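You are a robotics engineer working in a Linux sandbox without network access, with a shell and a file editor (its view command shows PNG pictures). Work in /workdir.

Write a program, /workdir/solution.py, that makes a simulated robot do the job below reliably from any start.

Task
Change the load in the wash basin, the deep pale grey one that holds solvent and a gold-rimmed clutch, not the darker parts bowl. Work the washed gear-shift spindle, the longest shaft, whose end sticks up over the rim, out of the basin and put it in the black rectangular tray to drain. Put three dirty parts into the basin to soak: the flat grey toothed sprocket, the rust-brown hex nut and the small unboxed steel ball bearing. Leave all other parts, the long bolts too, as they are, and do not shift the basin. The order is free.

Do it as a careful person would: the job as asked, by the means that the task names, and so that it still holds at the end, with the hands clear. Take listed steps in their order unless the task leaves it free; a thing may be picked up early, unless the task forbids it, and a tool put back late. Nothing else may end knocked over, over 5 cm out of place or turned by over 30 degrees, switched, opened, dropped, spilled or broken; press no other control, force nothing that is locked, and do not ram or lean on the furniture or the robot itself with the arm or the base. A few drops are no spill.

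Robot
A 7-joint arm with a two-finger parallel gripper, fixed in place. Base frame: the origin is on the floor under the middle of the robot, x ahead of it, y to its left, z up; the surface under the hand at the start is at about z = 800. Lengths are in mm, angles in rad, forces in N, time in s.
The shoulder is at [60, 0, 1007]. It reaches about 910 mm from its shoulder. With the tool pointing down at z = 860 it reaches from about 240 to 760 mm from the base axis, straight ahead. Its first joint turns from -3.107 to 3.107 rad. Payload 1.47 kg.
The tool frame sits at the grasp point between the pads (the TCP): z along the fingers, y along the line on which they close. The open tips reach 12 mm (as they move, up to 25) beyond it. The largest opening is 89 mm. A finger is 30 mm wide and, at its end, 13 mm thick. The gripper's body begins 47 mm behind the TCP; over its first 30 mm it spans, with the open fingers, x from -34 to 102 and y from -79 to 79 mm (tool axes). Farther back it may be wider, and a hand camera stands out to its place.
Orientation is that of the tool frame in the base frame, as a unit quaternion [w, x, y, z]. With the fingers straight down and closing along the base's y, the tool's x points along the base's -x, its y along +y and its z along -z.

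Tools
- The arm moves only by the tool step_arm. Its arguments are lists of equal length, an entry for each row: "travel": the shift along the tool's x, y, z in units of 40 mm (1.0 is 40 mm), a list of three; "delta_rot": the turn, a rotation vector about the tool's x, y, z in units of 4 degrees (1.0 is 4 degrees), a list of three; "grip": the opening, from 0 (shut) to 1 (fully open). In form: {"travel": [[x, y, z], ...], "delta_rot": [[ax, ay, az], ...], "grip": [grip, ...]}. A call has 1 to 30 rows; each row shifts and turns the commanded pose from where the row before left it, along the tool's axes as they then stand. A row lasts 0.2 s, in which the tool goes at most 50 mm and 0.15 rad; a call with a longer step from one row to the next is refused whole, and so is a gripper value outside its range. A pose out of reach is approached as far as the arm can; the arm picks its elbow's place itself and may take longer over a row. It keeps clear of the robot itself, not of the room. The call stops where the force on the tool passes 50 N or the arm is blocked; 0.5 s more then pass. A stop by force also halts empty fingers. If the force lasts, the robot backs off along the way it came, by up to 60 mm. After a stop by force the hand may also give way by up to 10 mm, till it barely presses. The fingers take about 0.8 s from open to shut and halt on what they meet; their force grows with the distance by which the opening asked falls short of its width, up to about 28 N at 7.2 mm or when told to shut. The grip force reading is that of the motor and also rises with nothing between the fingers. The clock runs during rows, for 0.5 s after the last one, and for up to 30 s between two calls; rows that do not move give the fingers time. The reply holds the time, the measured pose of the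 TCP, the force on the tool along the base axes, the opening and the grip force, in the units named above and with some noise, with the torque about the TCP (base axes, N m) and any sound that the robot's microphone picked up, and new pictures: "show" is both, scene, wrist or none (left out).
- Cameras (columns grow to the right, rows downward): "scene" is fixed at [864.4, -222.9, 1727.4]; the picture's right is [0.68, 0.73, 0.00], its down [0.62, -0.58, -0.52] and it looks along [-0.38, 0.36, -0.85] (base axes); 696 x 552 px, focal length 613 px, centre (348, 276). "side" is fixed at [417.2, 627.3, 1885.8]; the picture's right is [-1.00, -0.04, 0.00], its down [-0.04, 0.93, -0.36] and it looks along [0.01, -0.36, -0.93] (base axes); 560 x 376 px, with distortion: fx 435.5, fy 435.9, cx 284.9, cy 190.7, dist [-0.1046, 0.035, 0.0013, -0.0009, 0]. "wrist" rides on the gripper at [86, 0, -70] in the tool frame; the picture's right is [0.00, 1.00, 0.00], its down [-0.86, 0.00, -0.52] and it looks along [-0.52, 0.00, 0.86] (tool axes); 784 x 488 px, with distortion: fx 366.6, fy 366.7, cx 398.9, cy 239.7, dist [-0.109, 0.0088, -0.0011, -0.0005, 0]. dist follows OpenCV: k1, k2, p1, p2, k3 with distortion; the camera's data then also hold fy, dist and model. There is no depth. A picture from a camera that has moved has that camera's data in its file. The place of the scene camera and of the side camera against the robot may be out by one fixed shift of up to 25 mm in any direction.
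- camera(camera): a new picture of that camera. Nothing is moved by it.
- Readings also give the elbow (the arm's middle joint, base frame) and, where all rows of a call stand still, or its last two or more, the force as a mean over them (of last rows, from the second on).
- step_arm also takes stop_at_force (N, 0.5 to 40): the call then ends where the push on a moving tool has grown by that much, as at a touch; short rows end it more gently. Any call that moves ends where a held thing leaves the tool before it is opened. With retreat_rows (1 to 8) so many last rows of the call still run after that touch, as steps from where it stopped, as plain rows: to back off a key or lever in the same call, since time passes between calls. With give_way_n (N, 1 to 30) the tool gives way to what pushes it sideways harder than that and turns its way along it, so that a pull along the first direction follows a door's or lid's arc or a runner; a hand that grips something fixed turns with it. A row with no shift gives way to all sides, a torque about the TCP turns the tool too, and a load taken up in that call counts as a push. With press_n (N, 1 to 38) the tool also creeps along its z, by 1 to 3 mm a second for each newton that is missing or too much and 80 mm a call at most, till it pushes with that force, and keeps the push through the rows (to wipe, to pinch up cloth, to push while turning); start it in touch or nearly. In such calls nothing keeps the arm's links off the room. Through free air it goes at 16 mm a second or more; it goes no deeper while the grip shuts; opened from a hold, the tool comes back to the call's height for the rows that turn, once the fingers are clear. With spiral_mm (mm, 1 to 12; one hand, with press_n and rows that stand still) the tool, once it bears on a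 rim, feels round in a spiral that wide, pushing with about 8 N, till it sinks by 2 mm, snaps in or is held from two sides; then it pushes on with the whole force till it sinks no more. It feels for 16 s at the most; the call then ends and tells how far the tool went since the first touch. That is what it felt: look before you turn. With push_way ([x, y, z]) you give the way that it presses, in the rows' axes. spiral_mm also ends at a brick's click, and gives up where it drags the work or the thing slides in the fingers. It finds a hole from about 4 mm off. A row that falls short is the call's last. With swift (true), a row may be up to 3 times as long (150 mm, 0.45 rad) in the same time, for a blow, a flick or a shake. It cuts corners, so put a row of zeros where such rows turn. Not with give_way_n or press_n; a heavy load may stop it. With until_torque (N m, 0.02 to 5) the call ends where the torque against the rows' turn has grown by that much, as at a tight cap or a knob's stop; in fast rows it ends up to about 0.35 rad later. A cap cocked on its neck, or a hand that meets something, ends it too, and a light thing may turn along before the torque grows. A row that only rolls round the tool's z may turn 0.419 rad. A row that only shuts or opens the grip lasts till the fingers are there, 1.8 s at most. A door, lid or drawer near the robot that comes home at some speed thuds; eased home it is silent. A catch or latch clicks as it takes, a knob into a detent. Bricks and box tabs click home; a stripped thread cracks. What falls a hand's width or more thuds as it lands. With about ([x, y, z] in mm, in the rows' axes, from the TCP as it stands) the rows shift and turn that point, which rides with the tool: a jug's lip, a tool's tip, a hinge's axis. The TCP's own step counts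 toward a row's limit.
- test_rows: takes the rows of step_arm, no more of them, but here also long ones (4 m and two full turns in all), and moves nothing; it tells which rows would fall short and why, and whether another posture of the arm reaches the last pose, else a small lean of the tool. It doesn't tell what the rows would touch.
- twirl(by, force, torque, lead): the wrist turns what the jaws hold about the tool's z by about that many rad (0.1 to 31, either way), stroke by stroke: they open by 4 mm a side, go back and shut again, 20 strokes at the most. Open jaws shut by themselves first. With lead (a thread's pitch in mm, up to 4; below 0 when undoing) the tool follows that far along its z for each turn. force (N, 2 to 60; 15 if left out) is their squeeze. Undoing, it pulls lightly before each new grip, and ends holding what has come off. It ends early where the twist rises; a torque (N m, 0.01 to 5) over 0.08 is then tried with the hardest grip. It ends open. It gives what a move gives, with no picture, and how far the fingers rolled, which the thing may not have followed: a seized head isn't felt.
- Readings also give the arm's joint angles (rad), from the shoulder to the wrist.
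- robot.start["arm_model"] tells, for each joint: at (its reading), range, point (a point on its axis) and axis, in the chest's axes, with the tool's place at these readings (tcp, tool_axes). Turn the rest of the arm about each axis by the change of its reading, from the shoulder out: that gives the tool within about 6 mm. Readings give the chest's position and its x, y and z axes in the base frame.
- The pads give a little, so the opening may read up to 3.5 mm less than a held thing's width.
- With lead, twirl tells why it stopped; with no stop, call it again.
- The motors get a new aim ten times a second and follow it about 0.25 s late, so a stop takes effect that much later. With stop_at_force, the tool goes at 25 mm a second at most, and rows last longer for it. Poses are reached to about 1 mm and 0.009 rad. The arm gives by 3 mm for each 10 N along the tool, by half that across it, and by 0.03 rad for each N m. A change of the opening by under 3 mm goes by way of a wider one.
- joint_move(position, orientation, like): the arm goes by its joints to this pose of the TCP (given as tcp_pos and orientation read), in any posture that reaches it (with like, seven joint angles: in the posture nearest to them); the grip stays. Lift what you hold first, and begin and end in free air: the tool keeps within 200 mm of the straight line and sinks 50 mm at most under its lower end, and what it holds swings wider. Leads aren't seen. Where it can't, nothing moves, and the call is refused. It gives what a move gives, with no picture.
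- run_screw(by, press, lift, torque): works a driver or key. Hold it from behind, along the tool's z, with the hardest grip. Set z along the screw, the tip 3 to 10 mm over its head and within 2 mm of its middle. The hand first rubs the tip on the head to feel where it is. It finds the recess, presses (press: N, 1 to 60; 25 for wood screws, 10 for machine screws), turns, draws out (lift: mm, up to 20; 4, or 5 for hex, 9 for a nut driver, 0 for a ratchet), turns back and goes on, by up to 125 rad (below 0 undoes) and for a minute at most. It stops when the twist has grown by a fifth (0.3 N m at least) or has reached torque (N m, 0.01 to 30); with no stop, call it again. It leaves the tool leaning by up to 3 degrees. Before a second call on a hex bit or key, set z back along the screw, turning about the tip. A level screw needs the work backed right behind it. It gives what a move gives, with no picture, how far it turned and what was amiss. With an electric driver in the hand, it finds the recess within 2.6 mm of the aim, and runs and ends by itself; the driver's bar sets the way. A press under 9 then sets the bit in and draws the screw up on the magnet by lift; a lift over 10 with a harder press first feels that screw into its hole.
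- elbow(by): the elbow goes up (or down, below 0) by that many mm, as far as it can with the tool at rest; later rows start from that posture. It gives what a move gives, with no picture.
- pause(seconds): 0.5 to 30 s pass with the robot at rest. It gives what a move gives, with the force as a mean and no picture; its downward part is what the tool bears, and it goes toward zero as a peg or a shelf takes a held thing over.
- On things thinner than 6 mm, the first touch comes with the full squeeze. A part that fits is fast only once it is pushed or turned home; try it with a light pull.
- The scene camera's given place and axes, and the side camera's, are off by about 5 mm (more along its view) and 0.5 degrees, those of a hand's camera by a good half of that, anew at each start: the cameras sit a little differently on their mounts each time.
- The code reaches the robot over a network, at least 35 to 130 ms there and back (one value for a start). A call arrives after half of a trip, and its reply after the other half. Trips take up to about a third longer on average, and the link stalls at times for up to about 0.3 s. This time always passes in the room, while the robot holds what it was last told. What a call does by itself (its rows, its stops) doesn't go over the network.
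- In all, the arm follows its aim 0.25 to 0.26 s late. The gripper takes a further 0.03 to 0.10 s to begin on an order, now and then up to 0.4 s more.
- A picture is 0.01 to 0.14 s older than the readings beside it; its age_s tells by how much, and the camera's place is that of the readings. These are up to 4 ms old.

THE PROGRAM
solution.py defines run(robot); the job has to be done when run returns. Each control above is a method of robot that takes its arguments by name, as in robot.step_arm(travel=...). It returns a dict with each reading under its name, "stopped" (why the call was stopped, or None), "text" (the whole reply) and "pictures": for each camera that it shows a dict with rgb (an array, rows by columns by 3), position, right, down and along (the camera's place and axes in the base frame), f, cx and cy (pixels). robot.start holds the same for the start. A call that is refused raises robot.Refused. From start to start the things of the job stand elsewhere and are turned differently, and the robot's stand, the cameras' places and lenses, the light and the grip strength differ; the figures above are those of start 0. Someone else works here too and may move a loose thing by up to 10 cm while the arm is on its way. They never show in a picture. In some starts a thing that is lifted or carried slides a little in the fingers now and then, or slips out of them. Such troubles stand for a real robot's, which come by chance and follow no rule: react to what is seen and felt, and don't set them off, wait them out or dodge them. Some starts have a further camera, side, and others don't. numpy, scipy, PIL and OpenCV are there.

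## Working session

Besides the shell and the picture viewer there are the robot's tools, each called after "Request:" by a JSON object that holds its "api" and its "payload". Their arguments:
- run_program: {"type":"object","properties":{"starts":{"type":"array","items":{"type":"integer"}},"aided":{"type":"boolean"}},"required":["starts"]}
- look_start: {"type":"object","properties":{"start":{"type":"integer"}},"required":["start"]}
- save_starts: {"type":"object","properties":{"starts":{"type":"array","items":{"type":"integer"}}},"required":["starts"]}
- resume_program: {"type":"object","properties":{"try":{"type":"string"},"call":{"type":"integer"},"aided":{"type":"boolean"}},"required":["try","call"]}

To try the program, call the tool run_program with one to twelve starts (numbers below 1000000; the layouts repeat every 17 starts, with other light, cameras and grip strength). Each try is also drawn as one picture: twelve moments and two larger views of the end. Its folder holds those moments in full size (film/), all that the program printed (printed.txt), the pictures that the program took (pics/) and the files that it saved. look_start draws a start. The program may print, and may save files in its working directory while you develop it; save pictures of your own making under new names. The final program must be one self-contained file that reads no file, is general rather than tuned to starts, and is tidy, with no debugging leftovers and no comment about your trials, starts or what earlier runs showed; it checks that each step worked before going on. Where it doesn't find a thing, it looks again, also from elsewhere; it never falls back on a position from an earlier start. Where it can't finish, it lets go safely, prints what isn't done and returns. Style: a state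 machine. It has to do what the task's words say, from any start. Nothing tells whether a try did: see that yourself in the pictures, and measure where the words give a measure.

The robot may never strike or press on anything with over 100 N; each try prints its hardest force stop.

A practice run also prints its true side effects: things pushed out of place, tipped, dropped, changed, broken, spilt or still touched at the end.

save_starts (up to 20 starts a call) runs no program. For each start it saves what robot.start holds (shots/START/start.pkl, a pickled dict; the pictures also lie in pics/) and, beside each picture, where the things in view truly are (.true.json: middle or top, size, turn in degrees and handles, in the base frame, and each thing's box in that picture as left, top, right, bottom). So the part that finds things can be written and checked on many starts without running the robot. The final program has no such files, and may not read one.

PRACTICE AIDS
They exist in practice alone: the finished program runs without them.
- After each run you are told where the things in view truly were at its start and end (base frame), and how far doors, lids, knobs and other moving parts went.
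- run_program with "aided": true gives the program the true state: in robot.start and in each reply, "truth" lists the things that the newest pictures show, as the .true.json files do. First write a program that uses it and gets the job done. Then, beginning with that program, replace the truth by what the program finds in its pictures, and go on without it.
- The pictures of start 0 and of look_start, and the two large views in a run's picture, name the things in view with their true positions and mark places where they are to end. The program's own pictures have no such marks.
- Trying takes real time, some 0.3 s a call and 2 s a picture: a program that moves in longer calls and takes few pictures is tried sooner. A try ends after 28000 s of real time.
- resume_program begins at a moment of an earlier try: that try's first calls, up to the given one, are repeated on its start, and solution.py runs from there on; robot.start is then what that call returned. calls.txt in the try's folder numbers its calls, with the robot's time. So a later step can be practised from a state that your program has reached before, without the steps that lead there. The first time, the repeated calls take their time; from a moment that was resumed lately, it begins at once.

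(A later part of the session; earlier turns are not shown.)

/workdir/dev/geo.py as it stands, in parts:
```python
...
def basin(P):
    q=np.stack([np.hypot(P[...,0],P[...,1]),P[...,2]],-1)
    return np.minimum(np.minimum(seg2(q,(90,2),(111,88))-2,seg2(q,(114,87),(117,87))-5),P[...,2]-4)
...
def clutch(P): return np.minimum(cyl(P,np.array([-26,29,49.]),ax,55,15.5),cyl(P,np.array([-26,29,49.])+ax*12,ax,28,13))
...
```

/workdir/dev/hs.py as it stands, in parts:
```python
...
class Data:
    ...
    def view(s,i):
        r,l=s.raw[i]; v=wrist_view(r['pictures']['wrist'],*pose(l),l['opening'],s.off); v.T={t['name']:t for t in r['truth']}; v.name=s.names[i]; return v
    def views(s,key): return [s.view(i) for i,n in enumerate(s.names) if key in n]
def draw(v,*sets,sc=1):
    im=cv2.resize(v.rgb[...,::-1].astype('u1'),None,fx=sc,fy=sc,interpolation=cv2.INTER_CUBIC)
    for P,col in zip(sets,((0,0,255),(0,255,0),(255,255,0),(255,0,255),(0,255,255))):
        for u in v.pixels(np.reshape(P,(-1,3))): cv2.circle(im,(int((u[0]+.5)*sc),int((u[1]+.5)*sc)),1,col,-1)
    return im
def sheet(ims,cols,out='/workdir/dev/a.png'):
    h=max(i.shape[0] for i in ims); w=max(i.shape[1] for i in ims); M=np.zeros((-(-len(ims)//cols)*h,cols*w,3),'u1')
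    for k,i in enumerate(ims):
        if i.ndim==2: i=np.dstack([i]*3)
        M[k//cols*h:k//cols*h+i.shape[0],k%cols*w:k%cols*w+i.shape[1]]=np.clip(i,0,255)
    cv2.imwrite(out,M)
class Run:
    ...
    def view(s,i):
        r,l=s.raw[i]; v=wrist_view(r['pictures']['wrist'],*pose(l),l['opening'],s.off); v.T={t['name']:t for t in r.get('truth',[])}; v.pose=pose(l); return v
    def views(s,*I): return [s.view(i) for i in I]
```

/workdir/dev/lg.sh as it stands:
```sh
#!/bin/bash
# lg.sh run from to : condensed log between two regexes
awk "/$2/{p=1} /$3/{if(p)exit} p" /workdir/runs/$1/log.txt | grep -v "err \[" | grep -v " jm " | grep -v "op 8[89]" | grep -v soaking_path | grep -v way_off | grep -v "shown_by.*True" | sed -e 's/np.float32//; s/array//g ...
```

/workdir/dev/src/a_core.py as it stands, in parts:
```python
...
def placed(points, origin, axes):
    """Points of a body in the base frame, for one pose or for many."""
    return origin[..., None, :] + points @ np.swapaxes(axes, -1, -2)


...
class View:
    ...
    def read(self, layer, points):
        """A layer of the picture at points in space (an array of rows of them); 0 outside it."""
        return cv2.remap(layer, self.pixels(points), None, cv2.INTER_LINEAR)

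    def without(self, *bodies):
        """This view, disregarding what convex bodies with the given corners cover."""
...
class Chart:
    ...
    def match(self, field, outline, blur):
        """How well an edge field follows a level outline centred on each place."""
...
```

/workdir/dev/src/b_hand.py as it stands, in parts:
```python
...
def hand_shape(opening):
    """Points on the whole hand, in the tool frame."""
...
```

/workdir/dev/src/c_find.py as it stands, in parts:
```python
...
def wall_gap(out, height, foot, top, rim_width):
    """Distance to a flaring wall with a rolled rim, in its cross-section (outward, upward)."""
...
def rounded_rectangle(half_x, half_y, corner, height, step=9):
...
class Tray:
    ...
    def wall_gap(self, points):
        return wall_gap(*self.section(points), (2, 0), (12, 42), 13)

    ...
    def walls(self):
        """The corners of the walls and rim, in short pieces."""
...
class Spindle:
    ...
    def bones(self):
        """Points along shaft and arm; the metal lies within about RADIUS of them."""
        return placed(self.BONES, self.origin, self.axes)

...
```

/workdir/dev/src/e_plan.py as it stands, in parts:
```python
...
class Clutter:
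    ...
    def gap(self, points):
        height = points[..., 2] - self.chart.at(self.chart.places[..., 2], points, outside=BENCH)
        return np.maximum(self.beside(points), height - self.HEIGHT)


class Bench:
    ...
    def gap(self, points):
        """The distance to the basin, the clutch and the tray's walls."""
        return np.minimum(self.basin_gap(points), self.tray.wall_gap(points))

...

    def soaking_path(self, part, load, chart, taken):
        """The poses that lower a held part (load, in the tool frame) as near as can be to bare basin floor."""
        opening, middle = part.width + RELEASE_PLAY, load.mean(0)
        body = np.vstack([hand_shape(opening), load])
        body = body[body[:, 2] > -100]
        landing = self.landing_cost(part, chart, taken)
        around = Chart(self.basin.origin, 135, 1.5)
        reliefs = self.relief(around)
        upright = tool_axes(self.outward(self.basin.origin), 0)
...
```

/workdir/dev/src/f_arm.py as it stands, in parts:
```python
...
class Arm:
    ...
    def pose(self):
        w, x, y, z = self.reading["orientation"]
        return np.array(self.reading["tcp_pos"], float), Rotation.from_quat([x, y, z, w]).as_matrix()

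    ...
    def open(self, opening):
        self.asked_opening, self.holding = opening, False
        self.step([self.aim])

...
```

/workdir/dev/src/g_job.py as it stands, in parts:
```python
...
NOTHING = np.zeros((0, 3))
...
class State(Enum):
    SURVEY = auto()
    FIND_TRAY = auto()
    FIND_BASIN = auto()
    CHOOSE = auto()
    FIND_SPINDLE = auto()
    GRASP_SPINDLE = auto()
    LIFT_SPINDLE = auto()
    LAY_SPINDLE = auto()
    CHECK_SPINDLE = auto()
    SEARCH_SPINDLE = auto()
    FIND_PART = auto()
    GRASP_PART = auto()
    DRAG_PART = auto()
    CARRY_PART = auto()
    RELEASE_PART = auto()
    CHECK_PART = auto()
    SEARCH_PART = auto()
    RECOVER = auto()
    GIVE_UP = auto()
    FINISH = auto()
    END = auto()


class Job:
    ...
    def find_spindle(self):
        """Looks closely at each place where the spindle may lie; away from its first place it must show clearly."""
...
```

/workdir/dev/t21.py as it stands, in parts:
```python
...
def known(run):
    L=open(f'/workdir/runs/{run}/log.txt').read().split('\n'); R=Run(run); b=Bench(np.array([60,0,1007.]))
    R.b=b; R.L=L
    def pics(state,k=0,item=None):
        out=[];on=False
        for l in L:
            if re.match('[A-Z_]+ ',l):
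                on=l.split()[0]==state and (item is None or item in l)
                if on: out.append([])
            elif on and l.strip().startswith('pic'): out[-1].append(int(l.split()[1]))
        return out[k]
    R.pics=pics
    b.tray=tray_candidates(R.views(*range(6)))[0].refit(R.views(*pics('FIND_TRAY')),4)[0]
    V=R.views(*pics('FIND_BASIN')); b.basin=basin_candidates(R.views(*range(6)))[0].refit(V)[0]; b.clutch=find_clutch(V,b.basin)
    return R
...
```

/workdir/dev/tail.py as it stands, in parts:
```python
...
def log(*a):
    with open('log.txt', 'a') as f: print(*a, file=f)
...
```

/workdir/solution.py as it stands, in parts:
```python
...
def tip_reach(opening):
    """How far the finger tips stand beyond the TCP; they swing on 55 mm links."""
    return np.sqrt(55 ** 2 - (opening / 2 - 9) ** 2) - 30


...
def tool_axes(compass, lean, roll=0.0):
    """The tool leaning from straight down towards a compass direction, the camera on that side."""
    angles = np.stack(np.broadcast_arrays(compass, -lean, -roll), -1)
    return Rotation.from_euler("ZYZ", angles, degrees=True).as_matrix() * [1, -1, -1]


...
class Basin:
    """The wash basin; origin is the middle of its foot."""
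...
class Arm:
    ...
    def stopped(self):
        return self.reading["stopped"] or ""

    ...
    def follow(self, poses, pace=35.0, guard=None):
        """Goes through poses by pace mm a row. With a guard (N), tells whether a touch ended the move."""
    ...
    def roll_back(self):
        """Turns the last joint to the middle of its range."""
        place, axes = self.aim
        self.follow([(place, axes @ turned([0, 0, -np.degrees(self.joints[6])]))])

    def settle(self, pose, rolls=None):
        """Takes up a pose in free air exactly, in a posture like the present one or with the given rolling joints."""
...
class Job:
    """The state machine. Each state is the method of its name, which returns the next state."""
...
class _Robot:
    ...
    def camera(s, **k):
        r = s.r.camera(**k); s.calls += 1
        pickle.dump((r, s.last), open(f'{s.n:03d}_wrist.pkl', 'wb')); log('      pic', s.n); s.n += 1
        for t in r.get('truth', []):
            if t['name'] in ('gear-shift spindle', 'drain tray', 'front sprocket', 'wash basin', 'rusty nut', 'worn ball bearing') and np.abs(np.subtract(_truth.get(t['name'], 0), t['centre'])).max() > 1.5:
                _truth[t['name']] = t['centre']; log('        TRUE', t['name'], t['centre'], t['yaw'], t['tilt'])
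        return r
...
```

```bash
cd /workdir/dev; ./lg.sh 014_start6 '^LAY_SP' '^GIVE_UP' 210 | grep -v find_clutch | grep -v tray_berth| head -34; python - <<'E'
from t21 import *
R=known('014_start6'); I=R.pics('FIND_SPINDLE',1)[-3:]; V=R.views(*I)
sp=find_spindle([v.without(*R.b.tray.walls()) for v in V],np.array([650,390,800.]),130,.31)
ims=[draw(v,sp.bones()) for v in V]+[draw(R.view(i),sp.bones()) for i in R.pics('GRASP_SPINDLE',2)]
sheet(ims,2)
E
```

```text
LAY_SPINDLE 105.7 spindle
 . 46 fault 111.3 [589.0, 391.1, 1002.6] F [0.0, -0.7, -0.5] op 0.0  INJECTED the held thing left the tool 
FIND_SPINDLE 111.3 spindle
 pic 13 TRUE gear-shift spindle [688.0, 336.0, 806.0] 85.0 170
 pic 14 pic 15 find_spindle [6.0] Spindle(origin=([679.8 , 451.46, 809.63]), axes=([[-0.08, -0.24, -0.97], [-1. , 0.01, 0.08], [-0.02, 0.97, -0.24]])) 
GRASP_SPINDLE 122.6 spindle
 spindle_grasp [8.8] [671.16 338.09 822.59] [-0.05 0.06 -1. ] 0.8543090767604236
FIND_SPINDLE 122.6 spindle
 pic 16 pic 17 pic 18 find_spindle [6.0] Spindle(origin=([684.91, 449.48, 812.06]), axes=([[-0.08, -0.24, 0.97], [-1. , 0.04, -0.07], [-0.02, -0.97, -0.24]])) 
GRASP_SPINDLE 146.8 spindle
 spindle_grasp [8.1] [676.26 337.08 824.6 ] [-0.02 0.02 -1. ] 2.903121898155505
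 . 65 step13 172.2 [670.5, 331.6, 926.3] F [0.2, -0.3, -0.1] op 29.3  
 . 66 step7g5 174.9 [677.0, 335.0, 894.4] F [-0.3, 0.1, -0.2] op 29.3  
 pic 19 . 69 step18g4 179.9 [676.7, 336.1, 841.3] F [2.1, 0.8, 1.9] op 29.2  STOP 16: guard
 . 70 step1 180.8 [676.5, 337.0, 842.6] F [0.2, -0.9, 0.5] op 29.8  
 . 71 step6 182.6 [677.0, 336.0, 893.6] F [0.3, 0.5, -0.1] op 29.8  
FIND_SPINDLE 182.6 spindle
 pic 20 TRUE drain tray [490.0, 349.0, 832.0] 179.0 4
 TRUE front sprocket [448.0, 303.0, 812.0] -178.0 4
 TRUE rusty nut [441.0, 219.0, 814.0] -178.0 4
 pic 21 pic 22 find_spindle [6.0] Spindle(origin=([684.7 , 453.15, 813.58]), axes=([[-0.08, -0.24, -0.97], [-1. , 0. , 0.08], [-0.02, 0.97, -0.24]])) 
GRASP_SPINDLE 193.4 spindle
 spindle_grasp [8.5] [675.74 336.68 825.52] [-0.01 0. -1. ] 3.181619153280325
 . 81 step13 218.7 [669.0, 332.9, 924.9] F [-0.7, 0.5, -0.4] op 29.7  
 . 82 step7g5 220.8 [676.5, 336.3, 895.5] F [0.0, -0.1, 0.2] op 29.7  
 pic 23 . 85 step18g4 225.9 [675.9, 336.6, 839.8] F [1.0, 1.0, 1.9] op 29.7  STOP 17: guard
 . 86 step1 226.8 [675.7, 336.2, 840.9] F [-0.1, 0.5, 2.2] op 29.7  
 . 87 step6 228.7 [676.6, 336.6, 894.8] F [0.2, 0.0, -1.0] op 29.7  
FIND_SPINDLE 228.7 spindle
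 pic 24 TRUE rusty nut [438.0, 220.0, 813.0] -179.0 3
 pic 25 pic 26 find_spindle [6.1] Spindle(origin=([685.63, 457.05, 810.3 ]), axes=([[-0.08, -0.31, -0.95], [-1. , 0.03, 0.07], [ 0.01, 0.95, -0.31]])) 
GRASP_SPINDLE 239.9 spindle
 spindle_grasp [9.1] [675.79 336.45 825.08] [-0. 0.01 -1. ] 2.3052031993865967
 . 97 step13 265.5 [672.3, 334.0, 924.8] F [0.5, -0.4, -0.4] op 30.2  
```

View /workdir/dev/a.png

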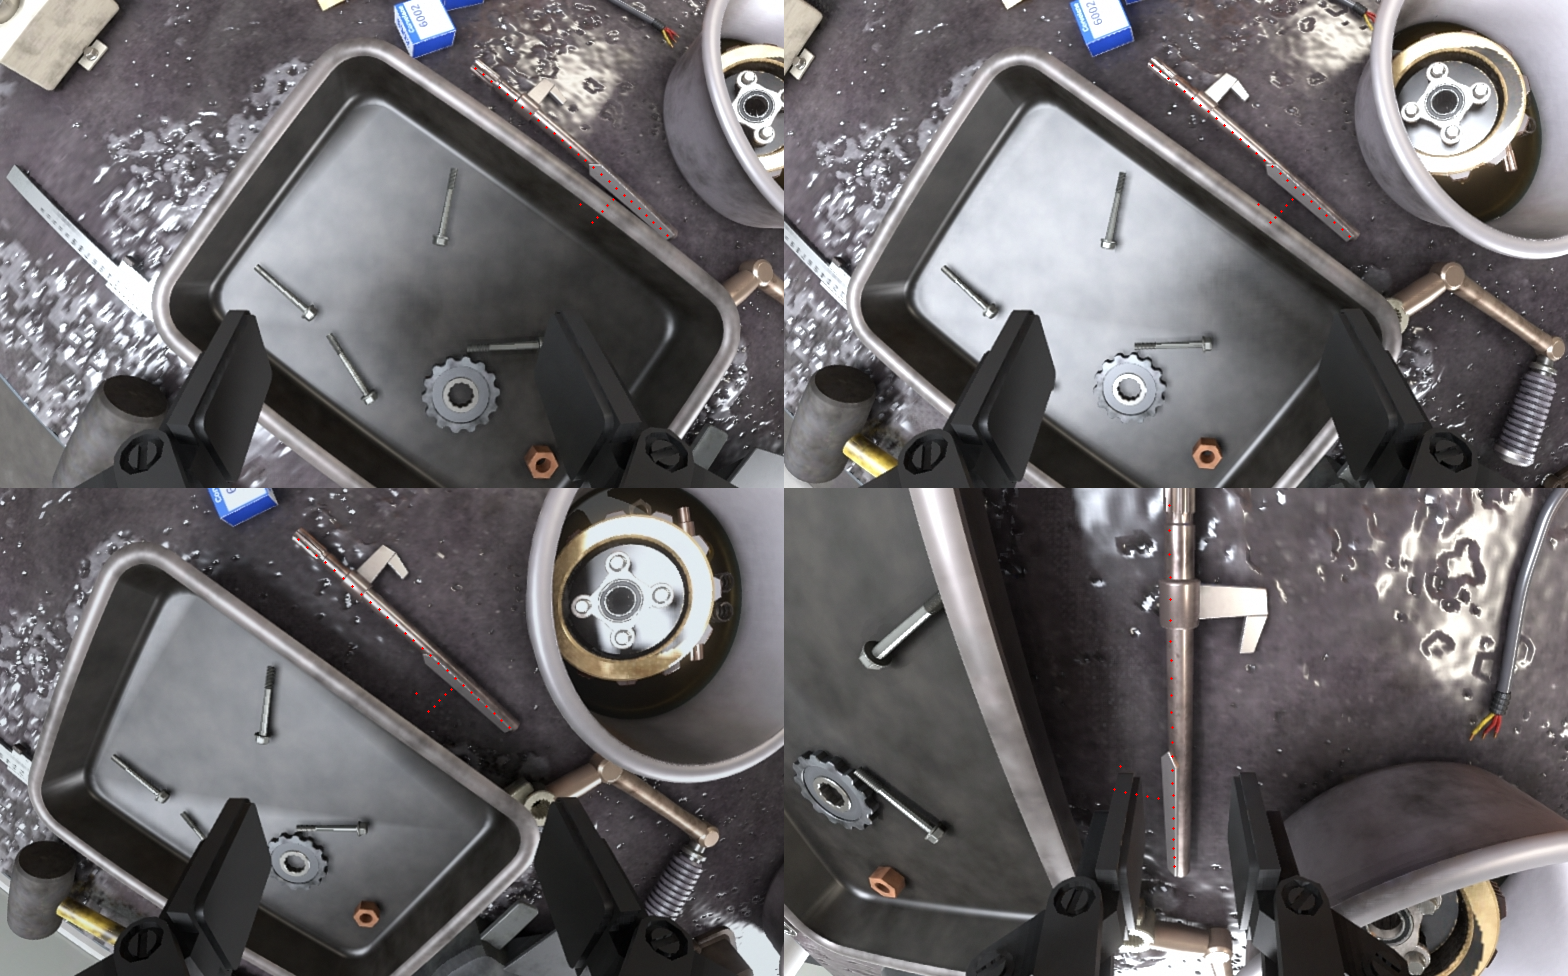

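```bash
cd /workdir/dev; python - <<'E'
from t21 import *
R=known('014_start6'); b=R.b; v=R.view(19); p,a=v.pose
print(b.tray.origin,b.tray.axes, [ (t['centre'],t['size'],t['tilt'],t['yaw']) for t in R.raw[8][0]['truth'] if t['name']=='drain tray'])
P=np.array([676.7,336.1,841.3]); h=hand_shape(29.5); H=placed(h,P,a); print(a)
for g in (b.tray.wall_gap(H),b.basin.gap(H)):
    k=np.argsort(g)[:3]; print(g[k],h[k],H[k])
V=R.views(13,14,15,19)
ims=[draw(v,placed(rounded_rectangle(135,186,47,42)[0],b.tray.origin,b.tray.axes),placed(rounded_rectangle(127,178,39,47)[0],b.tray.origin,b.tray.axes),placed(hand_shape(30)[:72],*v.pose) if v is V[3] else NOTHING) for v in V[2:]]
sheet(ims,2)
E
```

```text
[492.95 348.68 809.28] [[ 1.    0.   -0.07]
 [-0.    1.    0.01]
 [ 0.07 -0.01  1.  ]] [([492.0, 350.0, 833.0], [270.0, 350.0, 50.0], 4, 180.0)]
[[ 0.08  1.   -0.02]
 [ 1.   -0.08  0.02]
 [ 0.02 -0.02 -1.  ]]
[ 9.23 10.07 10.91] [[-15.   -42.85 -23.3 ]
 [ -5.   -42.85 -23.3 ]
 [  5.   -42.85 -23.3 ]] [[633.16 324.12 865.07]
 [633.97 334.08 865.26]
 [634.78 344.05 865.45]]
[5.02 5.04 5.49] [[ -7.  79. -52.]
 [-23.  53. -47.]
 [ -7.  79. -42.]] [[755.71 321.71 891.75]
 [728.42 307.96 886.9 ]
 [755.55 321.92 881.75]]
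```

View /workdir/dev/a.png

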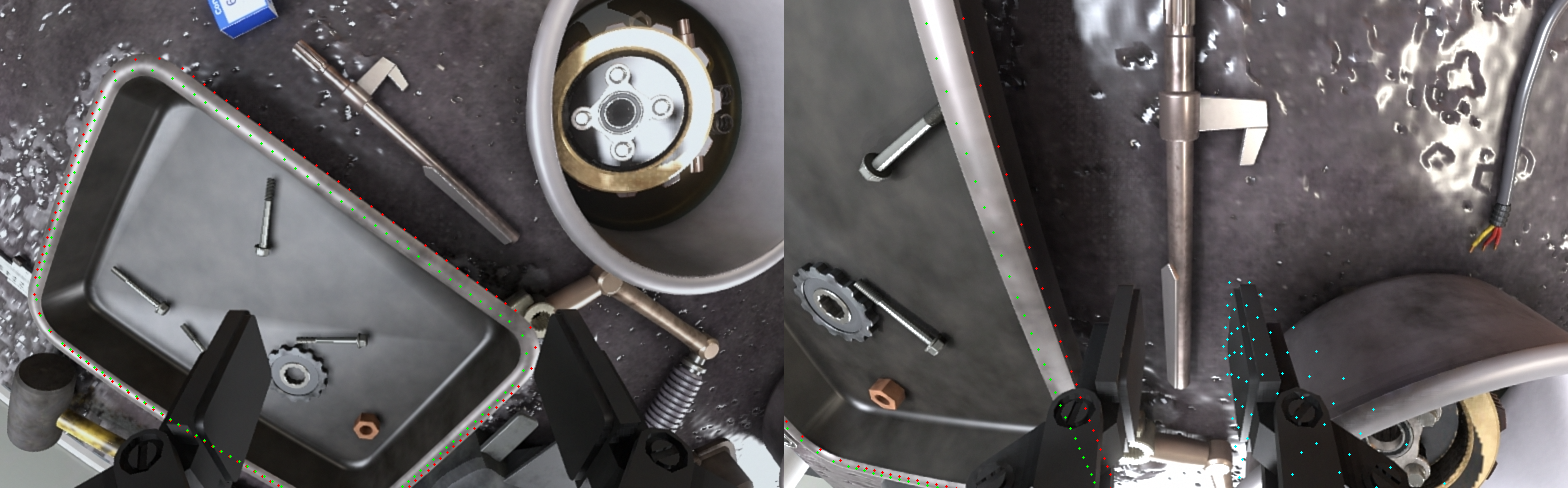

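```bash
cd /workdir/dev; grep -n "guard\|was asked" ../runs/0{09,10,11,12,13,14}*/log.txt | awk -F'[ :]+' '{print}' > /dev/null; cat > t47.py <<'E'
from t21 import *
for run in sorted(os.listdir('/workdir/runs')):
    if run[:3]<'009': continue
    L=open(f'/workdir/runs/{run}/log.txt').read().split('\n'); R=None; st=''; pic=0
    for l in L:
        if re.match('[A-Z_]+ ',l): st=l
        if l.strip().startswith('pic'): pic=int(l.split()[1])
        if 'changed by as much' in l and st.split()[0] in('RELEASE_PART','GRASP_SPINDLE','LIFT_SPINDLE'):
            R=R or known(run); b=R.b
            P,F=[np.array(eval(x)) for x in re.findall(r'\[.*?\]',l)[:2]]; op=float(re.search(r'op ([\d.]+)',l)[1])
            a=R.view(pic).pose[1]
            if st.startswith('RELEASE'):
                z=[x for x in L[:L.index(l)] if 'soaking_path' in x][-1]; z=np.array([float(t) for t in re.findall(r'\[.*?\]',z)[-1][1:-1].split()])
                a=Rotation.align_vectors([z],[a[:,2]])[0].as_matrix()@a
            h=hand_shape(op); H=placed(h,P,a); out=[]
            for n,g in (('tray',b.tray.wall_gap(H)),('basin',b.basin.gap(H)),('clutch',b.clutch.gap(H))):
                k=g.argmin()
                if g[k]<15: out.append(f'{n} {g[k]:.1f} {h[k].round()}')
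            print(run,st.split()[0][:9],st.split()[2][:4],'op',op,'F',F,*out)
E
python t47.py; grep -n "6.5\|0.45" p*.py geo*.py lib.py | head
```

```text
009_start8 LIFT_SPIN spin op 15.3 F [-1.5  0.  -2. ] basin 10.5 [15. 14. 25.] clutch 11.5 [-15. -28.  -5.]
proto.py:47:    s,dep,pit,ro=(177,16.5,17.5,30) if b[0]>830 else (168,15,5,20)
geo2.py:7:        out=(6.5+d*.45) if HULL else np.interp(d,[0,7,8,40,54,61,68],[6.5,6.5,13,13,30,34,30])Traceback (most recent call last):
  File "/workdir/dev/t47.py", line 13, in <module>
    z=[x for x in L[:L.index(l)] if 'soaking_path' in x][-1]; z=np.array([float(t) for t in re.findall(r'\[.*?\]',z)[-1][1:-1].split()])
                                                                          ~~~~~^^^
ValueError: could not convert string to float: '5.6,'
```

```bash
cd /workdir/dev; sed -i "s/\[-1\]\[1:-1\].split()/[-1][1:-1].replace(',',' ').split()/; s/if run\[:3\]<'009'/if run[:3]<'010'/" t47.py; python t47.py; sed -n 1,16p geo2.py; grep -h "touch\|leant" ../runs/01*/log.txt | cut -c1-40,90-220 | sort | uniq | head
```

```text
010_start0 RELEASE_P hex op 22.5 F [ 0.4 -0.2 -0.8] basin 5.4 [-15. -18.  25.] clutch 3.0 [ 15. -11.  25.]
010_start1 RELEASE_P hex op 22.8 F [-0.4  0.3 -0.3] basin 10.7 [15. 18. 25.] clutch 12.9 [-23. -13. -47.]
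011_start15 LIFT_SPIN spin op 16.8 F [-3.2 -0.9 -0.8] basin 11.0 [15. 15. 25.] clutch 14.1 [-15. -28.  -5.]
013_start19 RELEASE_P spro op 59.6 F [ 0.3  2.  -1.1] basin 6.9 [-15. -36.  21.] clutch 14.1 [ 15. -39.  15.]
014_start6 GRASP_SPI spin op 29.2 F [2.1 0.8 1.9] tray 9.4 [-15. -43. -23.] basin 5.0 [ -7.  79. -52.]
014_start6 GRASP_SPI spin op 29.7 F [1.  1.  1.9] tray 7.7 [-15. -43. -23.] basin 6.5 [ -7.  79. -52.]
014_start6 GRASP_SPI spin op 30.2 F [1.3 0.3 1.5] tray 7.5 [-15. -43. -23.] basin 6.1 [ -7.  79. -42.]
014_start6 GRASP_SPI spin op 29.9 F [-0.1 -0.5  0. ] tray 7.4 [-15. -43. -23.] basin 7.8 [ -7.  79. -52.]
014_start6 RELEASE_P spro op 60.3 F [ 0.1  1.7 -0.7] basin 6.4 [-15.  37.  21.] clutch 10.3 [ 15. -37.  21.]
from geo import *
import geo
HULL=True
def hand(w):
    t=ext(w); h=w/2; P=[]
    for d in np.arange(0,69,5.):
        out=(6.5+d*.45) if HULL else np.interp(d,[0,7,8,40,54,61,68],[6.5,6.5,13,13,30,34,30])
        inn=max(0,d-48)*1.0
        for x in (-15,-8,0,8,15): P+= [(x,h+inn,t-d)]
        for x in (-1,-.5,0,.5,1): P+=[(x*11,h+out,t-d),(x*15,h+out*.5,t-d)]
    P=np.vstack([P,box((-7,7),(62,79),(-62,-42)),box((-7,7),(52,86),(-88,-60))]); P=np.vstack([P,P*[1,-1,1]])
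    B=box((-23,23),(-53,53),(-150,-47),8); B[:,0]*=1+(-47-B[:,2])/103*0.65
    return np.vstack([P,B,box((-57,-33),(-15,15),(-122,-80)),box((74,112),(-16,16),(-100,-64)),box((-40,40),(-40,40),(-260,-150),20)])
cc=np.array([-26,29,49.])
def clutch(P): return np.min([cyl(P,cc-4.5*ax,ax,55,11),cyl(P,cc,ax,52,13),cyl(P,cc+ax*12,ax,28,13)],0)
if __name__=='__main__':
      . 81 step18g4 202.7 [667.4, 267.4,forearm leant on something, up to 20 N
      . 82 step1 203.8 [667.4, 267.6, 86rce: [0.0, 0.09, 0.16] the forearm leant on something, up to 30 N
      . 83 step1 205.0 [667.0, 268.4, 86ce: [0.07, 0.13, -0.07] the forearm leant on something, up to 30 N
      . 84 step7 206.9 [613.4, 232.1, 88earm leant on something, up to 25 N
```

```bash
cd /workdir/dev; cat > p7.py <<'E'
def run(robot):
    job=Job(robot); arm=job.arm; arm.roll_back()
    arm.asked_opening=30
    ax=tool_axes(90,0); 
    arm.follow([(np.array([560,205,1000.]),ax)]); arm.settle(arm.aim)
    for sgn,ax in ((1,tool_axes(90,0)),):
      for d in (4,10,18,26,34,40,46,52,58):
        r=robot.camera(camera='scene'); B=[t['centre'] for t in r['truth'] if t['name']=='wash basin']
        z=887-d+tip_reach(30)
        x0=683-15-(14+0.6*d)-6
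        arm.follow([(np.array([x0,205,arm.aim[0][2]]),ax),(np.array([x0,205,z]),ax)],10)
        arm.follow([(np.array([x0+25,205,z]),ax)],0.8,guard=1.5)
        P,a=arm.pose; h=hand_shape(arm.opening); g=Basin(np.array([804,205.5,800])).gap(placed(h,P,a))
        print(d,B,'outer %.1f'%(682.5-P[0]-arm.opening/2),'model gap %.1f'%g.min(),h[g.argmin()].round(),arm.reading['wrist_force'],arm.stopped[:30],P)
        arm.follow([(np.array([x0-10,205,z]),ax)],10)
E
cat src/[a-g]_*.py p7.py > ../solution.py
```

```text
(no output)
```

Request:
{"api": "run_program", "payload": {"starts": [12], "aided": true}}

```text
start 12: the program ran to its end; ended at 73 s after 39 calls; force stops 0; side effects: none; picture: runs/015_start12/film.png
truly, at the start (base frame, mm): gear-shift spindle middle [842.0, 205.0, 847.0], turned 50.0 degrees; drain tray middle [514.0, 515.0, 829.0], turned 177.0 degrees; front sprocket middle [469.0, 472.0, 811.0], turned 180.0 degrees; wash basin middle [804.0, 205.0, 846.0], turned 90.0 degrees; rusty nut middle [459.0, 388.0, 814.0], turned 180.0 degrees; worn ball bearing middle [285.0, -45.0, 804.0], turned -144.0 degrees; clutch cover middle [510.0, -202.0, 842.0], turned 90.0 degrees; sprocket cover middle [468.0, 50.0, 825.0], turned 90.0 degrees; worn ball bearing inner race middle [285.0, -45.0, 804.0], turned to 0.0 degrees (shut 0.0, open 360.0); flat screwdriver middle [225.0, -150.0, 815.0], turned 92.0 degrees
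truly, at the end (base frame, mm): gear-shift spindle middle [842.0, 205.0, 847.0], turned 50.0 degrees; drain tray middle [514.0, 515.0, 829.0], turned 177.0 degrees; front sprocket middle [469.0, 472.0, 811.0], turned 180.0 degrees; wash basin middle [805.0, 205.0, 846.0], turned 90.0 degrees; rusty nut middle [459.0, 388.0, 814.0], turned 180.0 degrees; worn ball bearing middle [285.0, -45.0, 804.0], turned -144.0 degrees; kick-start lever boss middle [634.0, 164.0, 811.0], turned to -0.0 degrees (shut 0.0, open -95.0); clutch bolt middle [755.0, 225.0, 862.0], turned 135.0 degrees; clutch pack spring middle [759.0, 220.0, 853.0], turned 135.0 degrees; clutch bolt middle [758.0, 255.0, 848.0], turned 135.0 degrees; clutch lifter plate middle [772.0, 241.0, 861.0], turned 135.0 degrees; clutch pack middle [778.0, 235.0, 849.0], turned 135.0 degrees; clutch bolt middle [785.0, 228.0, 876.0], turned 135.0 degrees; kick-start lever middle [646.0, 51.0, 815.0], turned 90.0 degrees; clutch bolt middle [788.0, 258.0, 862.0], turned 135.0 degrees; clutch pack spring middle [792.0, 254.0, 853.0], turned 136.0 degrees
truly, parts that move: worn ball bearing inner race turns from 0 (shut) to 360 (open) degrees: 0 at the start, 0 to 0 on the way, 0 at the end; kick-start lever boss turns from 0 (shut) to -95 (open) degrees: -0 at the start, -0 to -0 on the way, -0 at the end
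4 [[804.0, 205.0, 846.0]] outer 12.1 model gap 2.8 [ 5. 24. 19.] [-0.1, 0.6, -0.8] stopped in row 15: the force o [655.4 205.1 907.9]
10 [[804.0, 205.0, 846.0]] outer 12.2 model gap 0.8 [ 5. 27. 12.] [0.3, -0.6, -0.2] stopped in row 19: the force o [655.3 204.8 902.4]
18 [[804.0, 205.0, 846.0]] outer 14.7 model gap 0.2 [ 5. 31.  4.] [-0.7, 0.3, 0.3] stopped in row 21: the force o [652.8 205.2 894.7]
26 [[804.0, 205.0, 846.0]] outer 15.3 model gap -0.4 [ 5. 35. -5.] [-0.8, 0.1, 0.0] stopped in row 28: the force o [652.2 205.3 886.3]
34 [[804.0, 205.0, 846.0]] outer 16.1 model gap -1.1 [ 5. 35. -5.] [-0.1, 0.3, -0.1] stopped in row 30: the force o [651.4 204.7 877.9]
40 [[804.0, 205.0, 846.0]] outer 38.6 model gap 12.2 [  5.  43. -23.] [-0.1, -0.8, 0.5] stopped in row 7: the force on [628.9 205.2 872. ]
46 [[804.0, 205.0, 846.0]] outer 39.7 model gap 11.3 [  5.  43. -23.] [-0.7, -0.9, 0.5] stopped in row 13: the force o [627.8 204.6 866.1]
52 [[804.0, 205.0, 846.0]] outer 39.3 model gap 7.8 [  5.  47. -32.] [-0.5, -0.1, -0.9] stopped in row 17: the force o [628.2 204.9 859.9]
58 [[804.0, 205.0, 846.0]] outer 38.7 model gap 3.6 [  7.  62. -42.] [-0.8, -0.6, 0.1] stopped in row 22: the force o [628.8 204.4 853.7]
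```

```bash
cd /workdir/dev; ls; wc -l src/*; cat build.sh; cat src/a_core.py src/b_hand.py
```

```text
a.png
an1.py
b.png
base.py
brief.sh
build.sh
cal.pkl
cal.py
cal2.py
cal3.py
ed.py
f1.py
geo.py
geo2.py
geo3.py
hs.py
kin.py
lg.sh
lib.py
m0.png
m1.png
m2.png
mont.py
old
p1.py
p2.py
p3.py
p4.py
p5.py
p6.py
p7.py
pk.py
proto.py
r46.sh
src
sumy.py
t1.py
t10.py
t11.py
t12.py
t13.py
t14.py
t15.py
t16.py
t2.py
t20.py
t21.py
t22.py
t23.py
t24.py
t25.py
t26.py
t27.py
t28.py
t29.py
t3.py
t30.py
t31.py
t32.py
t33.py
t34.py
t35.py
t36.py
t37.py
t38.py
t39.py
t4.py
t40.py
t41.py
t42.py
t43.py
t44.py
t45.py
t46.py
t47.py
t5.py
t6.py
t7.py
t8.py
t9.py
tail.py
z1.py
z2.py
z3.py
  249 src/a_core.py
   77 src/b_hand.py
  329 src/c_find.py
  172 src/d_parts.py
  341 src/e_plan.py
  114 src/f_arm.py
  442 src/g_job.py
 1724 total
#!/bin/bash
cd /workdir/dev
cat src/[a-g]_*.py > /workdir/solution.py
[ "$1" = final ] || cat tail.py $1 >> /workdir/solution.py
python -m pyflakes /workdir/solution.py 2>/dev/null; python -c "import ast;ast.parse(open('/workdir/solution.py').read())"; wc -l /workdir/solution.py
"""Change the load of the wash basin: spindle out into the tray, three dirty parts in.

Lengths are in mm and angles in degrees unless a name says otherwise; places are in the base frame.
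"""
import contextlib
import copy
import itertools
from collections import Counter
from dataclasses import dataclass
from enum import Enum, auto

import cv2
import numpy as np
from scipy import ndimage
from scipy.spatial.transform import Rotation

UP = np.array([0.0, 0.0, 1.0])
BENCH = 800.0


# ---------------------------------------------------------------- geometry

def unit(v):
    return v / np.maximum(np.linalg.norm(v, axis=-1, keepdims=True), 1e-9)


def dot(a, b):
    return np.sum(a * b, axis=-1)


def heading(degrees):
    """The level unit vector of a compass direction."""
    a = np.radians(degrees)
    return np.stack([np.cos(a), np.sin(a), np.zeros_like(a)], -1)


def turned(rotation_vectors):
    return Rotation.from_rotvec(rotation_vectors, degrees=True).as_matrix()


def placed(points, origin, axes):
    """Points of a body in the base frame, for one pose or for many."""
    return origin[..., None, :] + points @ np.swapaxes(axes, -1, -2)


def turn_between(axes, later):
    """The rotation vector that leads from one set of axes to another, about the first set."""
    return Rotation.from_matrix(axes.T @ later).as_rotvec(degrees=True)


def between(start, goal, count):
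    """Evenly spaced poses after start, up to goal."""
    (place, axes), turn = start, turn_between(start[1], goal[1])
    return [(place + share * (goal[0] - place), axes @ turned(share * turn)) for share in np.arange(1, count + 1) / count]


def segment(a, b, step):
    return np.linspace(a, b, int(np.linalg.norm(np.subtract(b, a)) / step) + 2)


def straight(a, b, step):
    """Points and tangents of a straight edge."""
    points = segment(a, b, step)
    return points, np.broadcast_to(unit(points[-1] - points[0]), points.shape)


def circle(radius, height=0.0, count=60):
    """Points and tangents of a level circle round the origin."""
    angles = np.arange(count) * 360 / count
    return radius * heading(angles) + height * UP, heading(angles + 90)


def joined(*outlines):
    return tuple(np.vstack(part) for part in zip(*outlines))


def minimise(cost, guess, spread, rounds=14, count=120):
    """Cross-entropy search. cost takes a row for each candidate; gives the best row and its cost."""
    random = np.random.default_rng(0)
    best = mean = np.array(guess, float)
    cover = np.diag(np.square(np.array(spread, float)))
    for _ in range(rounds):
        tried = random.multivariate_normal(mean, cover, count, method="eigh")
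        tried[0] = best
        costs = cost(tried)
        elite = tried[np.argsort(costs)[:count // 7]]
        best, mean = elite[0], elite.mean(0)
        cover = 0.75 * np.cov(elite.T) + 0.25 * cover
    return best, float(costs.min())


def explore(cost, low, high, count=3000, keep=3):
    """Searches a whole box: the best few of many random candidates are refined."""
    tried = np.random.default_rng(0).uniform(low, high, (count, len(low)))
    costs = np.concatenate([cost(rows) for rows in np.array_split(tried, count // 250)])
    spread = np.subtract(high, low) / 14
    return min((minimise(cost, tried[k], spread) for k in np.argsort(costs)[:keep]), key=lambda fit: fit[1])


# ---------------------------------------------------------------- pictures

def edge_field(rgb, thin):
    """Edge directions as doubled-angle vectors, of nearly unit length on any clear edge."""
    light = np.sqrt(rgb.mean(2) + 10)
    smooth = cv2.GaussianBlur(np.dstack([light, (rgb[..., 0] - rgb[..., 2]) / light]), (0, 0), 0.8)
    gx, gy = cv2.Sobel(smooth, cv2.CV_32F, 1, 0) / 8, cv2.Sobel(smooth, cv2.CV_32F, 0, 1) / 8
    stronger = np.argmax(gx * gx + gy * gy, 2)[..., None]
    gx, gy = (np.take_along_axis(g, stronger, 2)[..., 0] for g in (gx, gy))
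    size = np.hypot(gx, gy) + 1e-6
    weight = size ** 2 / (size ** 2 + 0.15 ** 2)
    if thin:
        v, u = np.indices(size.shape, np.float32)
        ahead, behind = (cv2.remap(size, u + k * gx / size, v + k * gy / size, cv2.INTER_LINEAR)
                         for k in (1, -1))
        weight *= np.clip(1 + 4 * (size - np.maximum(ahead, behind)) / size, 0, 1)
    return np.dstack([gx * gx - gy * gy, 2 * gx * gy]) * (weight / size ** 2)[..., None]


def patches(mask, least):
    """The connected parts of a mask that have more than so many cells."""
    labels, _ = ndimage.label(mask)
    return mask & (np.bincount(labels.ravel())[labels] > least)


class View:
    """A picture with its camera. offset corrects the camera's place, along its own axes."""

    def __init__(self, picture, offset=np.zeros(3)):
        self.rgb = np.asarray(picture["rgb"], np.float32)
        self.grey = self.rgb.mean(2)
        self.axes = np.array([picture["right"], picture["down"], picture["along"]], float)
        self.eye = np.array(picture["position"], float) + offset @ self.axes
        self.lens = np.array([[picture["f"], 0, picture["cx"]],
                              [0, picture.get("fy", picture["f"]), picture["cy"]], [0, 0, 1.0]])
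        self.dist = np.array(picture.get("dist", np.zeros(5)), float)
        self.clear = np.ones(self.grey.shape, np.float32)
        self.blurred = {}

    def pixels(self, points):
        local = ((points - self.eye) @ self.axes.T).astype(np.float32)
        depth = np.maximum(local[..., 2], 1)
        x, y = np.clip(local[..., 0] / depth, -1.7, 1.7), np.clip(local[..., 1] / depth, -1.7, 1.7)
        k1, k2, p1, p2, k3 = self.dist.tolist()
        r = x * x + y * y
        gain = np.maximum(1 + r * (k1 + r * (k2 + r * k3)), 0.7)
        u = x * gain + 2 * p1 * x * y + p2 * (r + 2 * x * x)
        v = y * gain + 2 * p2 * x * y + p1 * (r + 2 * y * y)
        (fx, _, cx), (_, fy, cy) = self.lens[:2].tolist()
        return np.stack([fx * u + cx, fy * v + cy], -1)

    def rays(self, pixels):
        flat = cv2.undistortPoints(np.array(pixels, float).reshape(-1, 1, 2), self.lens, self.dist)
        return unit(np.insert(flat[:, 0], 2, 1, axis=1) @ self.axes)

    def read(self, layer, points):
        """A layer of the picture at points in space (an array of rows of them); 0 outside it."""
        return cv2.remap(layer, self.pixels(points), None, cv2.INTER_LINEAR)

    def without(self, *bodies):
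        """This view, disregarding what convex bodies with the given corners cover."""
        view = copy.copy(self)
        view.clear, view.blurred = self.clear.copy(), {}
        for corners in bodies:
            hull = cv2.convexHull(self.pixels(corners).round().astype(np.int32))
            cv2.fillConvexPoly(view.clear, hull, 0)
            cv2.polylines(view.clear, [hull], True, 0, 9)
        return view

    def change_since(self, earlier):
        """For each pixel, whether it differs from what an earlier view from the same pose showed."""
        v, u = np.indices(self.grey.shape)
        rays = self.rays(np.dstack([u, v])).reshape(self.rgb.shape)
        points = self.eye + rays * ((BENCH + 30 - self.eye[2]) / np.minimum(rays[..., 2:], -0.1))
        seen = cv2.erode(self.clear * earlier.read(earlier.clear, points), np.ones((11, 11)), borderValue=0) > 0.99
        drift, _ = cv2.phaseCorrelate(*((grey - cv2.GaussianBlur(grey, (0, 0), 2)) * seen
                                        for grey in (self.grey, earlier.read(earlier.grey, points))))
        pixels = earlier.pixels(points) + np.clip(np.float32(drift), -6, 6)
        now, then = (np.log(cv2.GaussianBlur(rgb, (0, 0), 1) + 15)
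                     for rgb in (self.rgb, cv2.remap(earlier.rgb, pixels, None, cv2.INTER_LINEAR)))
        shade = np.clip(128 + 100 * (now - then), 0, 255).astype(np.uint8)
        now -= (cv2.medianBlur(shade, 121) - 128.0) / 100
        near = np.ones((3, 3))
        differs = np.maximum(now - cv2.dilate(then, near), cv2.erode(then, near) - now).max(2) > 0.13
        return patches(ndimage.binary_closing(differs & seen, iterations=2), 40)

    def where_changed(self, earlier):
        """This view, disregarding all that looks as it did in an earlier view from the same pose."""
        view = self.without()
        view.clear *= ndimage.binary_fill_holes(ndimage.binary_dilation(self.change_since(earlier), iterations=6))
        return view

    def support(self, points, tangents, blur):
        """For each point of an outline, how well an edge of the picture runs along it (-1 to 1)."""
        if blur not in self.blurred:
            field = edge_field(self.rgb, thin=True) * self.clear[..., None]
            self.blurred[blur] = cv2.GaussianBlur(field, (0, 0), blur) * (0.8 + 0.9 * blur)
        here = self.pixels(points)
        a, b = np.moveaxis(unit(self.pixels(points + tangents) - here), -1, 0)
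        field = cv2.remap(self.blurred[blur], here, None, cv2.INTER_LINEAR)
        return np.clip(field[..., 0] * (b * b - a * a) - 2 * field[..., 1] * a * b, -1, 1)


class Chart:
    """A square, level grid of places round a centre, to look at pictures from straight above."""

    def __init__(self, centre, half, step):
        self.step = step
        ticks = np.arange(-round(half / step), round(half / step) + 1) * step
        x, y = np.meshgrid(ticks, ticks)
        self.places = np.stack([x, y, np.zeros_like(x)], -1) + centre

    def at(self, layer, points, outside=0.0):
        """A layer of the chart under points (an array of rows of them)."""
        cells = ((points - self.places[0, 0])[..., :2] / self.step).astype(np.float32)
        return cv2.remap(layer.astype(np.float32), cells, None, cv2.INTER_LINEAR, borderValue=outside)

    def peaks(self, score, apart, count):
        """The places and values of the highest local peaks of a layer."""
        rows, columns = np.nonzero(score == ndimage.maximum_filter(score, int(apart / self.step)))
        order = np.argsort(-score[rows, columns])[:count]
        return [(self.places[r, c], score[r, c]) for r, c in zip(rows[order], columns[order])]

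    def edges(self, view):
        field = edge_field(view.read(view.rgb, self.places), thin=False)
        return field * cv2.erode(view.read(view.clear, self.places), np.ones((5, 5)))[..., None]

    def match(self, field, outline, blur):
        """How well an edge field follows a level outline centred on each place."""
        points, tangents = outline
        reach = int((np.abs(points[:, :2]).max() + 3 * blur) / self.step) + 2
        columns, rows = (points[:, :2] / self.step + reach).round().astype(int).T
        a, b = tangents[:, 0], tangents[:, 1]
        score = 0
        for channel, weights in enumerate((b * b - a * a, -2 * a * b)):
            kernel = np.zeros((2 * reach + 1,) * 2, np.float32)
            np.add.at(kernel, (rows, columns), weights / len(points))
            kernel = cv2.GaussianBlur(kernel, (0, 0), blur / self.step)
            score += cv2.filter2D(field[..., channel], -1, kernel, borderType=cv2.BORDER_CONSTANT)
        return score


def fit_outline(views, outline, guess, spread, blurs=(2.5, 1.0)):
    """Fits the parameters of outline(parameters, view) to the edges of the views."""
    for blur in blurs:
        def cost(rows):
            return -np.mean([view.support(*outline(rows, view), blur).mean(-1) for view in views], 0)
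        guess, misfit = minimise(cost, guess, spread)
        spread = np.multiply(spread, 0.35)
    return guess, -misfit


# ---------------------------------------------------------------- the hand's shape

FULL_OPENING = 89.0
CAMERA_MOUNT = np.array([86.0, 0.0, -70.0])
MIRROR = np.array([1, -1, 1])
OPEN_FINGER_PROFILE = np.array([(15, 52.9, -18), (15, 51.2, 9.3), (15, 44.4, 9.3),
                                (-15, 44.6, 10.6), (-15, 44.5, -22)])


def tip_reach(opening):
    """How far the finger tips stand beyond the TCP; they swing on 55 mm links."""
    return np.sqrt(55 ** 2 - (opening / 2 - 9) ** 2) - 30


def box_shell(xs, ys, zs, step=12):
    ticks = [np.linspace(a, b, int(np.ceil((b - a) / step)) + 1) for a, b in (xs, ys, zs)]
    grid = np.stack(np.meshgrid(*ticks, indexing="ij"), -1)
    outside = np.ones(grid.shape[:3], bool)
    outside[1:-1, 1:-1, 1:-1] = False
    return grid[outside]


def finger_shape(opening):
    """Points on the finger at +y, in the tool frame."""
    points = []
    for back in (0, 6, 13, 21, 30, 39, 48, 57, 66):
        inner, outer = max(0, back - 48), 6.5 + 0.45 * back
        points += [(x, opening / 2 + y, tip_reach(opening) - back)
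                   for x in (-15, -5, 5, 15) for y in (inner, outer)]
    return np.array(points)


def hand_shape(opening):
    """Points on the whole hand, in the tool frame."""
    side = np.vstack([finger_shape(opening), box_shell((-7, 7), (62, 79), (-62, -42)),
                      box_shell((-7, 7), (72, 86), (-88, -60))])
    body = box_shell((-23, 23), (-53, 53), (-150, -47), 14)
    body[:, 0] *= 1 + (-47 - body[:, 2]) / 160
    return np.vstack([side, side * MIRROR, body, box_shell((-57, -33), (-15, 15), (-122, -80), 15),
                      box_shell((74, 112), (-16, 16), (-100, -64), 16)])


def tool_axes(compass, lean, roll=0.0):
    """The tool leaning from straight down towards a compass direction, the camera on that side."""
    angles = np.stack(np.broadcast_arrays(compass, -lean, -roll), -1)
    return Rotation.from_euler("ZYZ", angles, degrees=True).as_matrix() * [1, -1, -1]


def camera_offset(shots):
    """How far the hand camera sits from its given place, from the open fingers' silhouettes."""
    mount = np.mean([(picture["position"] - place) @ axes for picture, place, axes in shots], 0)
    pose = {name: np.mean([picture[name] @ axes for picture, _, axes in shots], 0)
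            for name in ("right", "down", "along")}
    view = View(dict(shots[0][0], position=mount, rgb=np.mean([s[0]["rgb"] for s in shots], 0), **pose))
    light = cv2.GaussianBlur(np.log(view.grey + 8), (0, 0), 1)
    corners = OPEN_FINGER_PROFILE
    points = np.vstack([np.linspace(a, b, 12)[1:-1] for a, b in zip(corners, corners[1:])])
    tangents = np.repeat(unit(np.diff(corners, axis=0)), 10, 0)
    points, tangents = joined((points, tangents), (points * MIRROR, -tangents * MIRROR))
    offset = np.zeros(3)
    for gap, spread in ((16, 4), (6, 2), (2, 0.7)):
        def cost(rows):
            shifted = points - (rows @ view.axes)[:, None]
            here = view.pixels(shifted)
            out = gap * unit(view.pixels(shifted + tangents) - here)[..., ::-1] * np.float32([-1, 1])
            inside, outside = (cv2.remap(light, here + side, None, cv2.INTER_LINEAR,
                                         borderMode=cv2.BORDER_REPLICATE) for side in (-out, out))
            return np.tanh(inside - outside).mean(-1)
        offset, misfit = minimise(cost, offset, [spread] * 3)
    return offset if misfit < -0.3 else np.zeros(3)


def wrist_view(picture, place, axes, opening, offset):
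    fingers = [placed(finger_shape(opening) * side, place, axes) for side in (1, MIRROR)]
    return View(picture, offset).without(*fingers)
```

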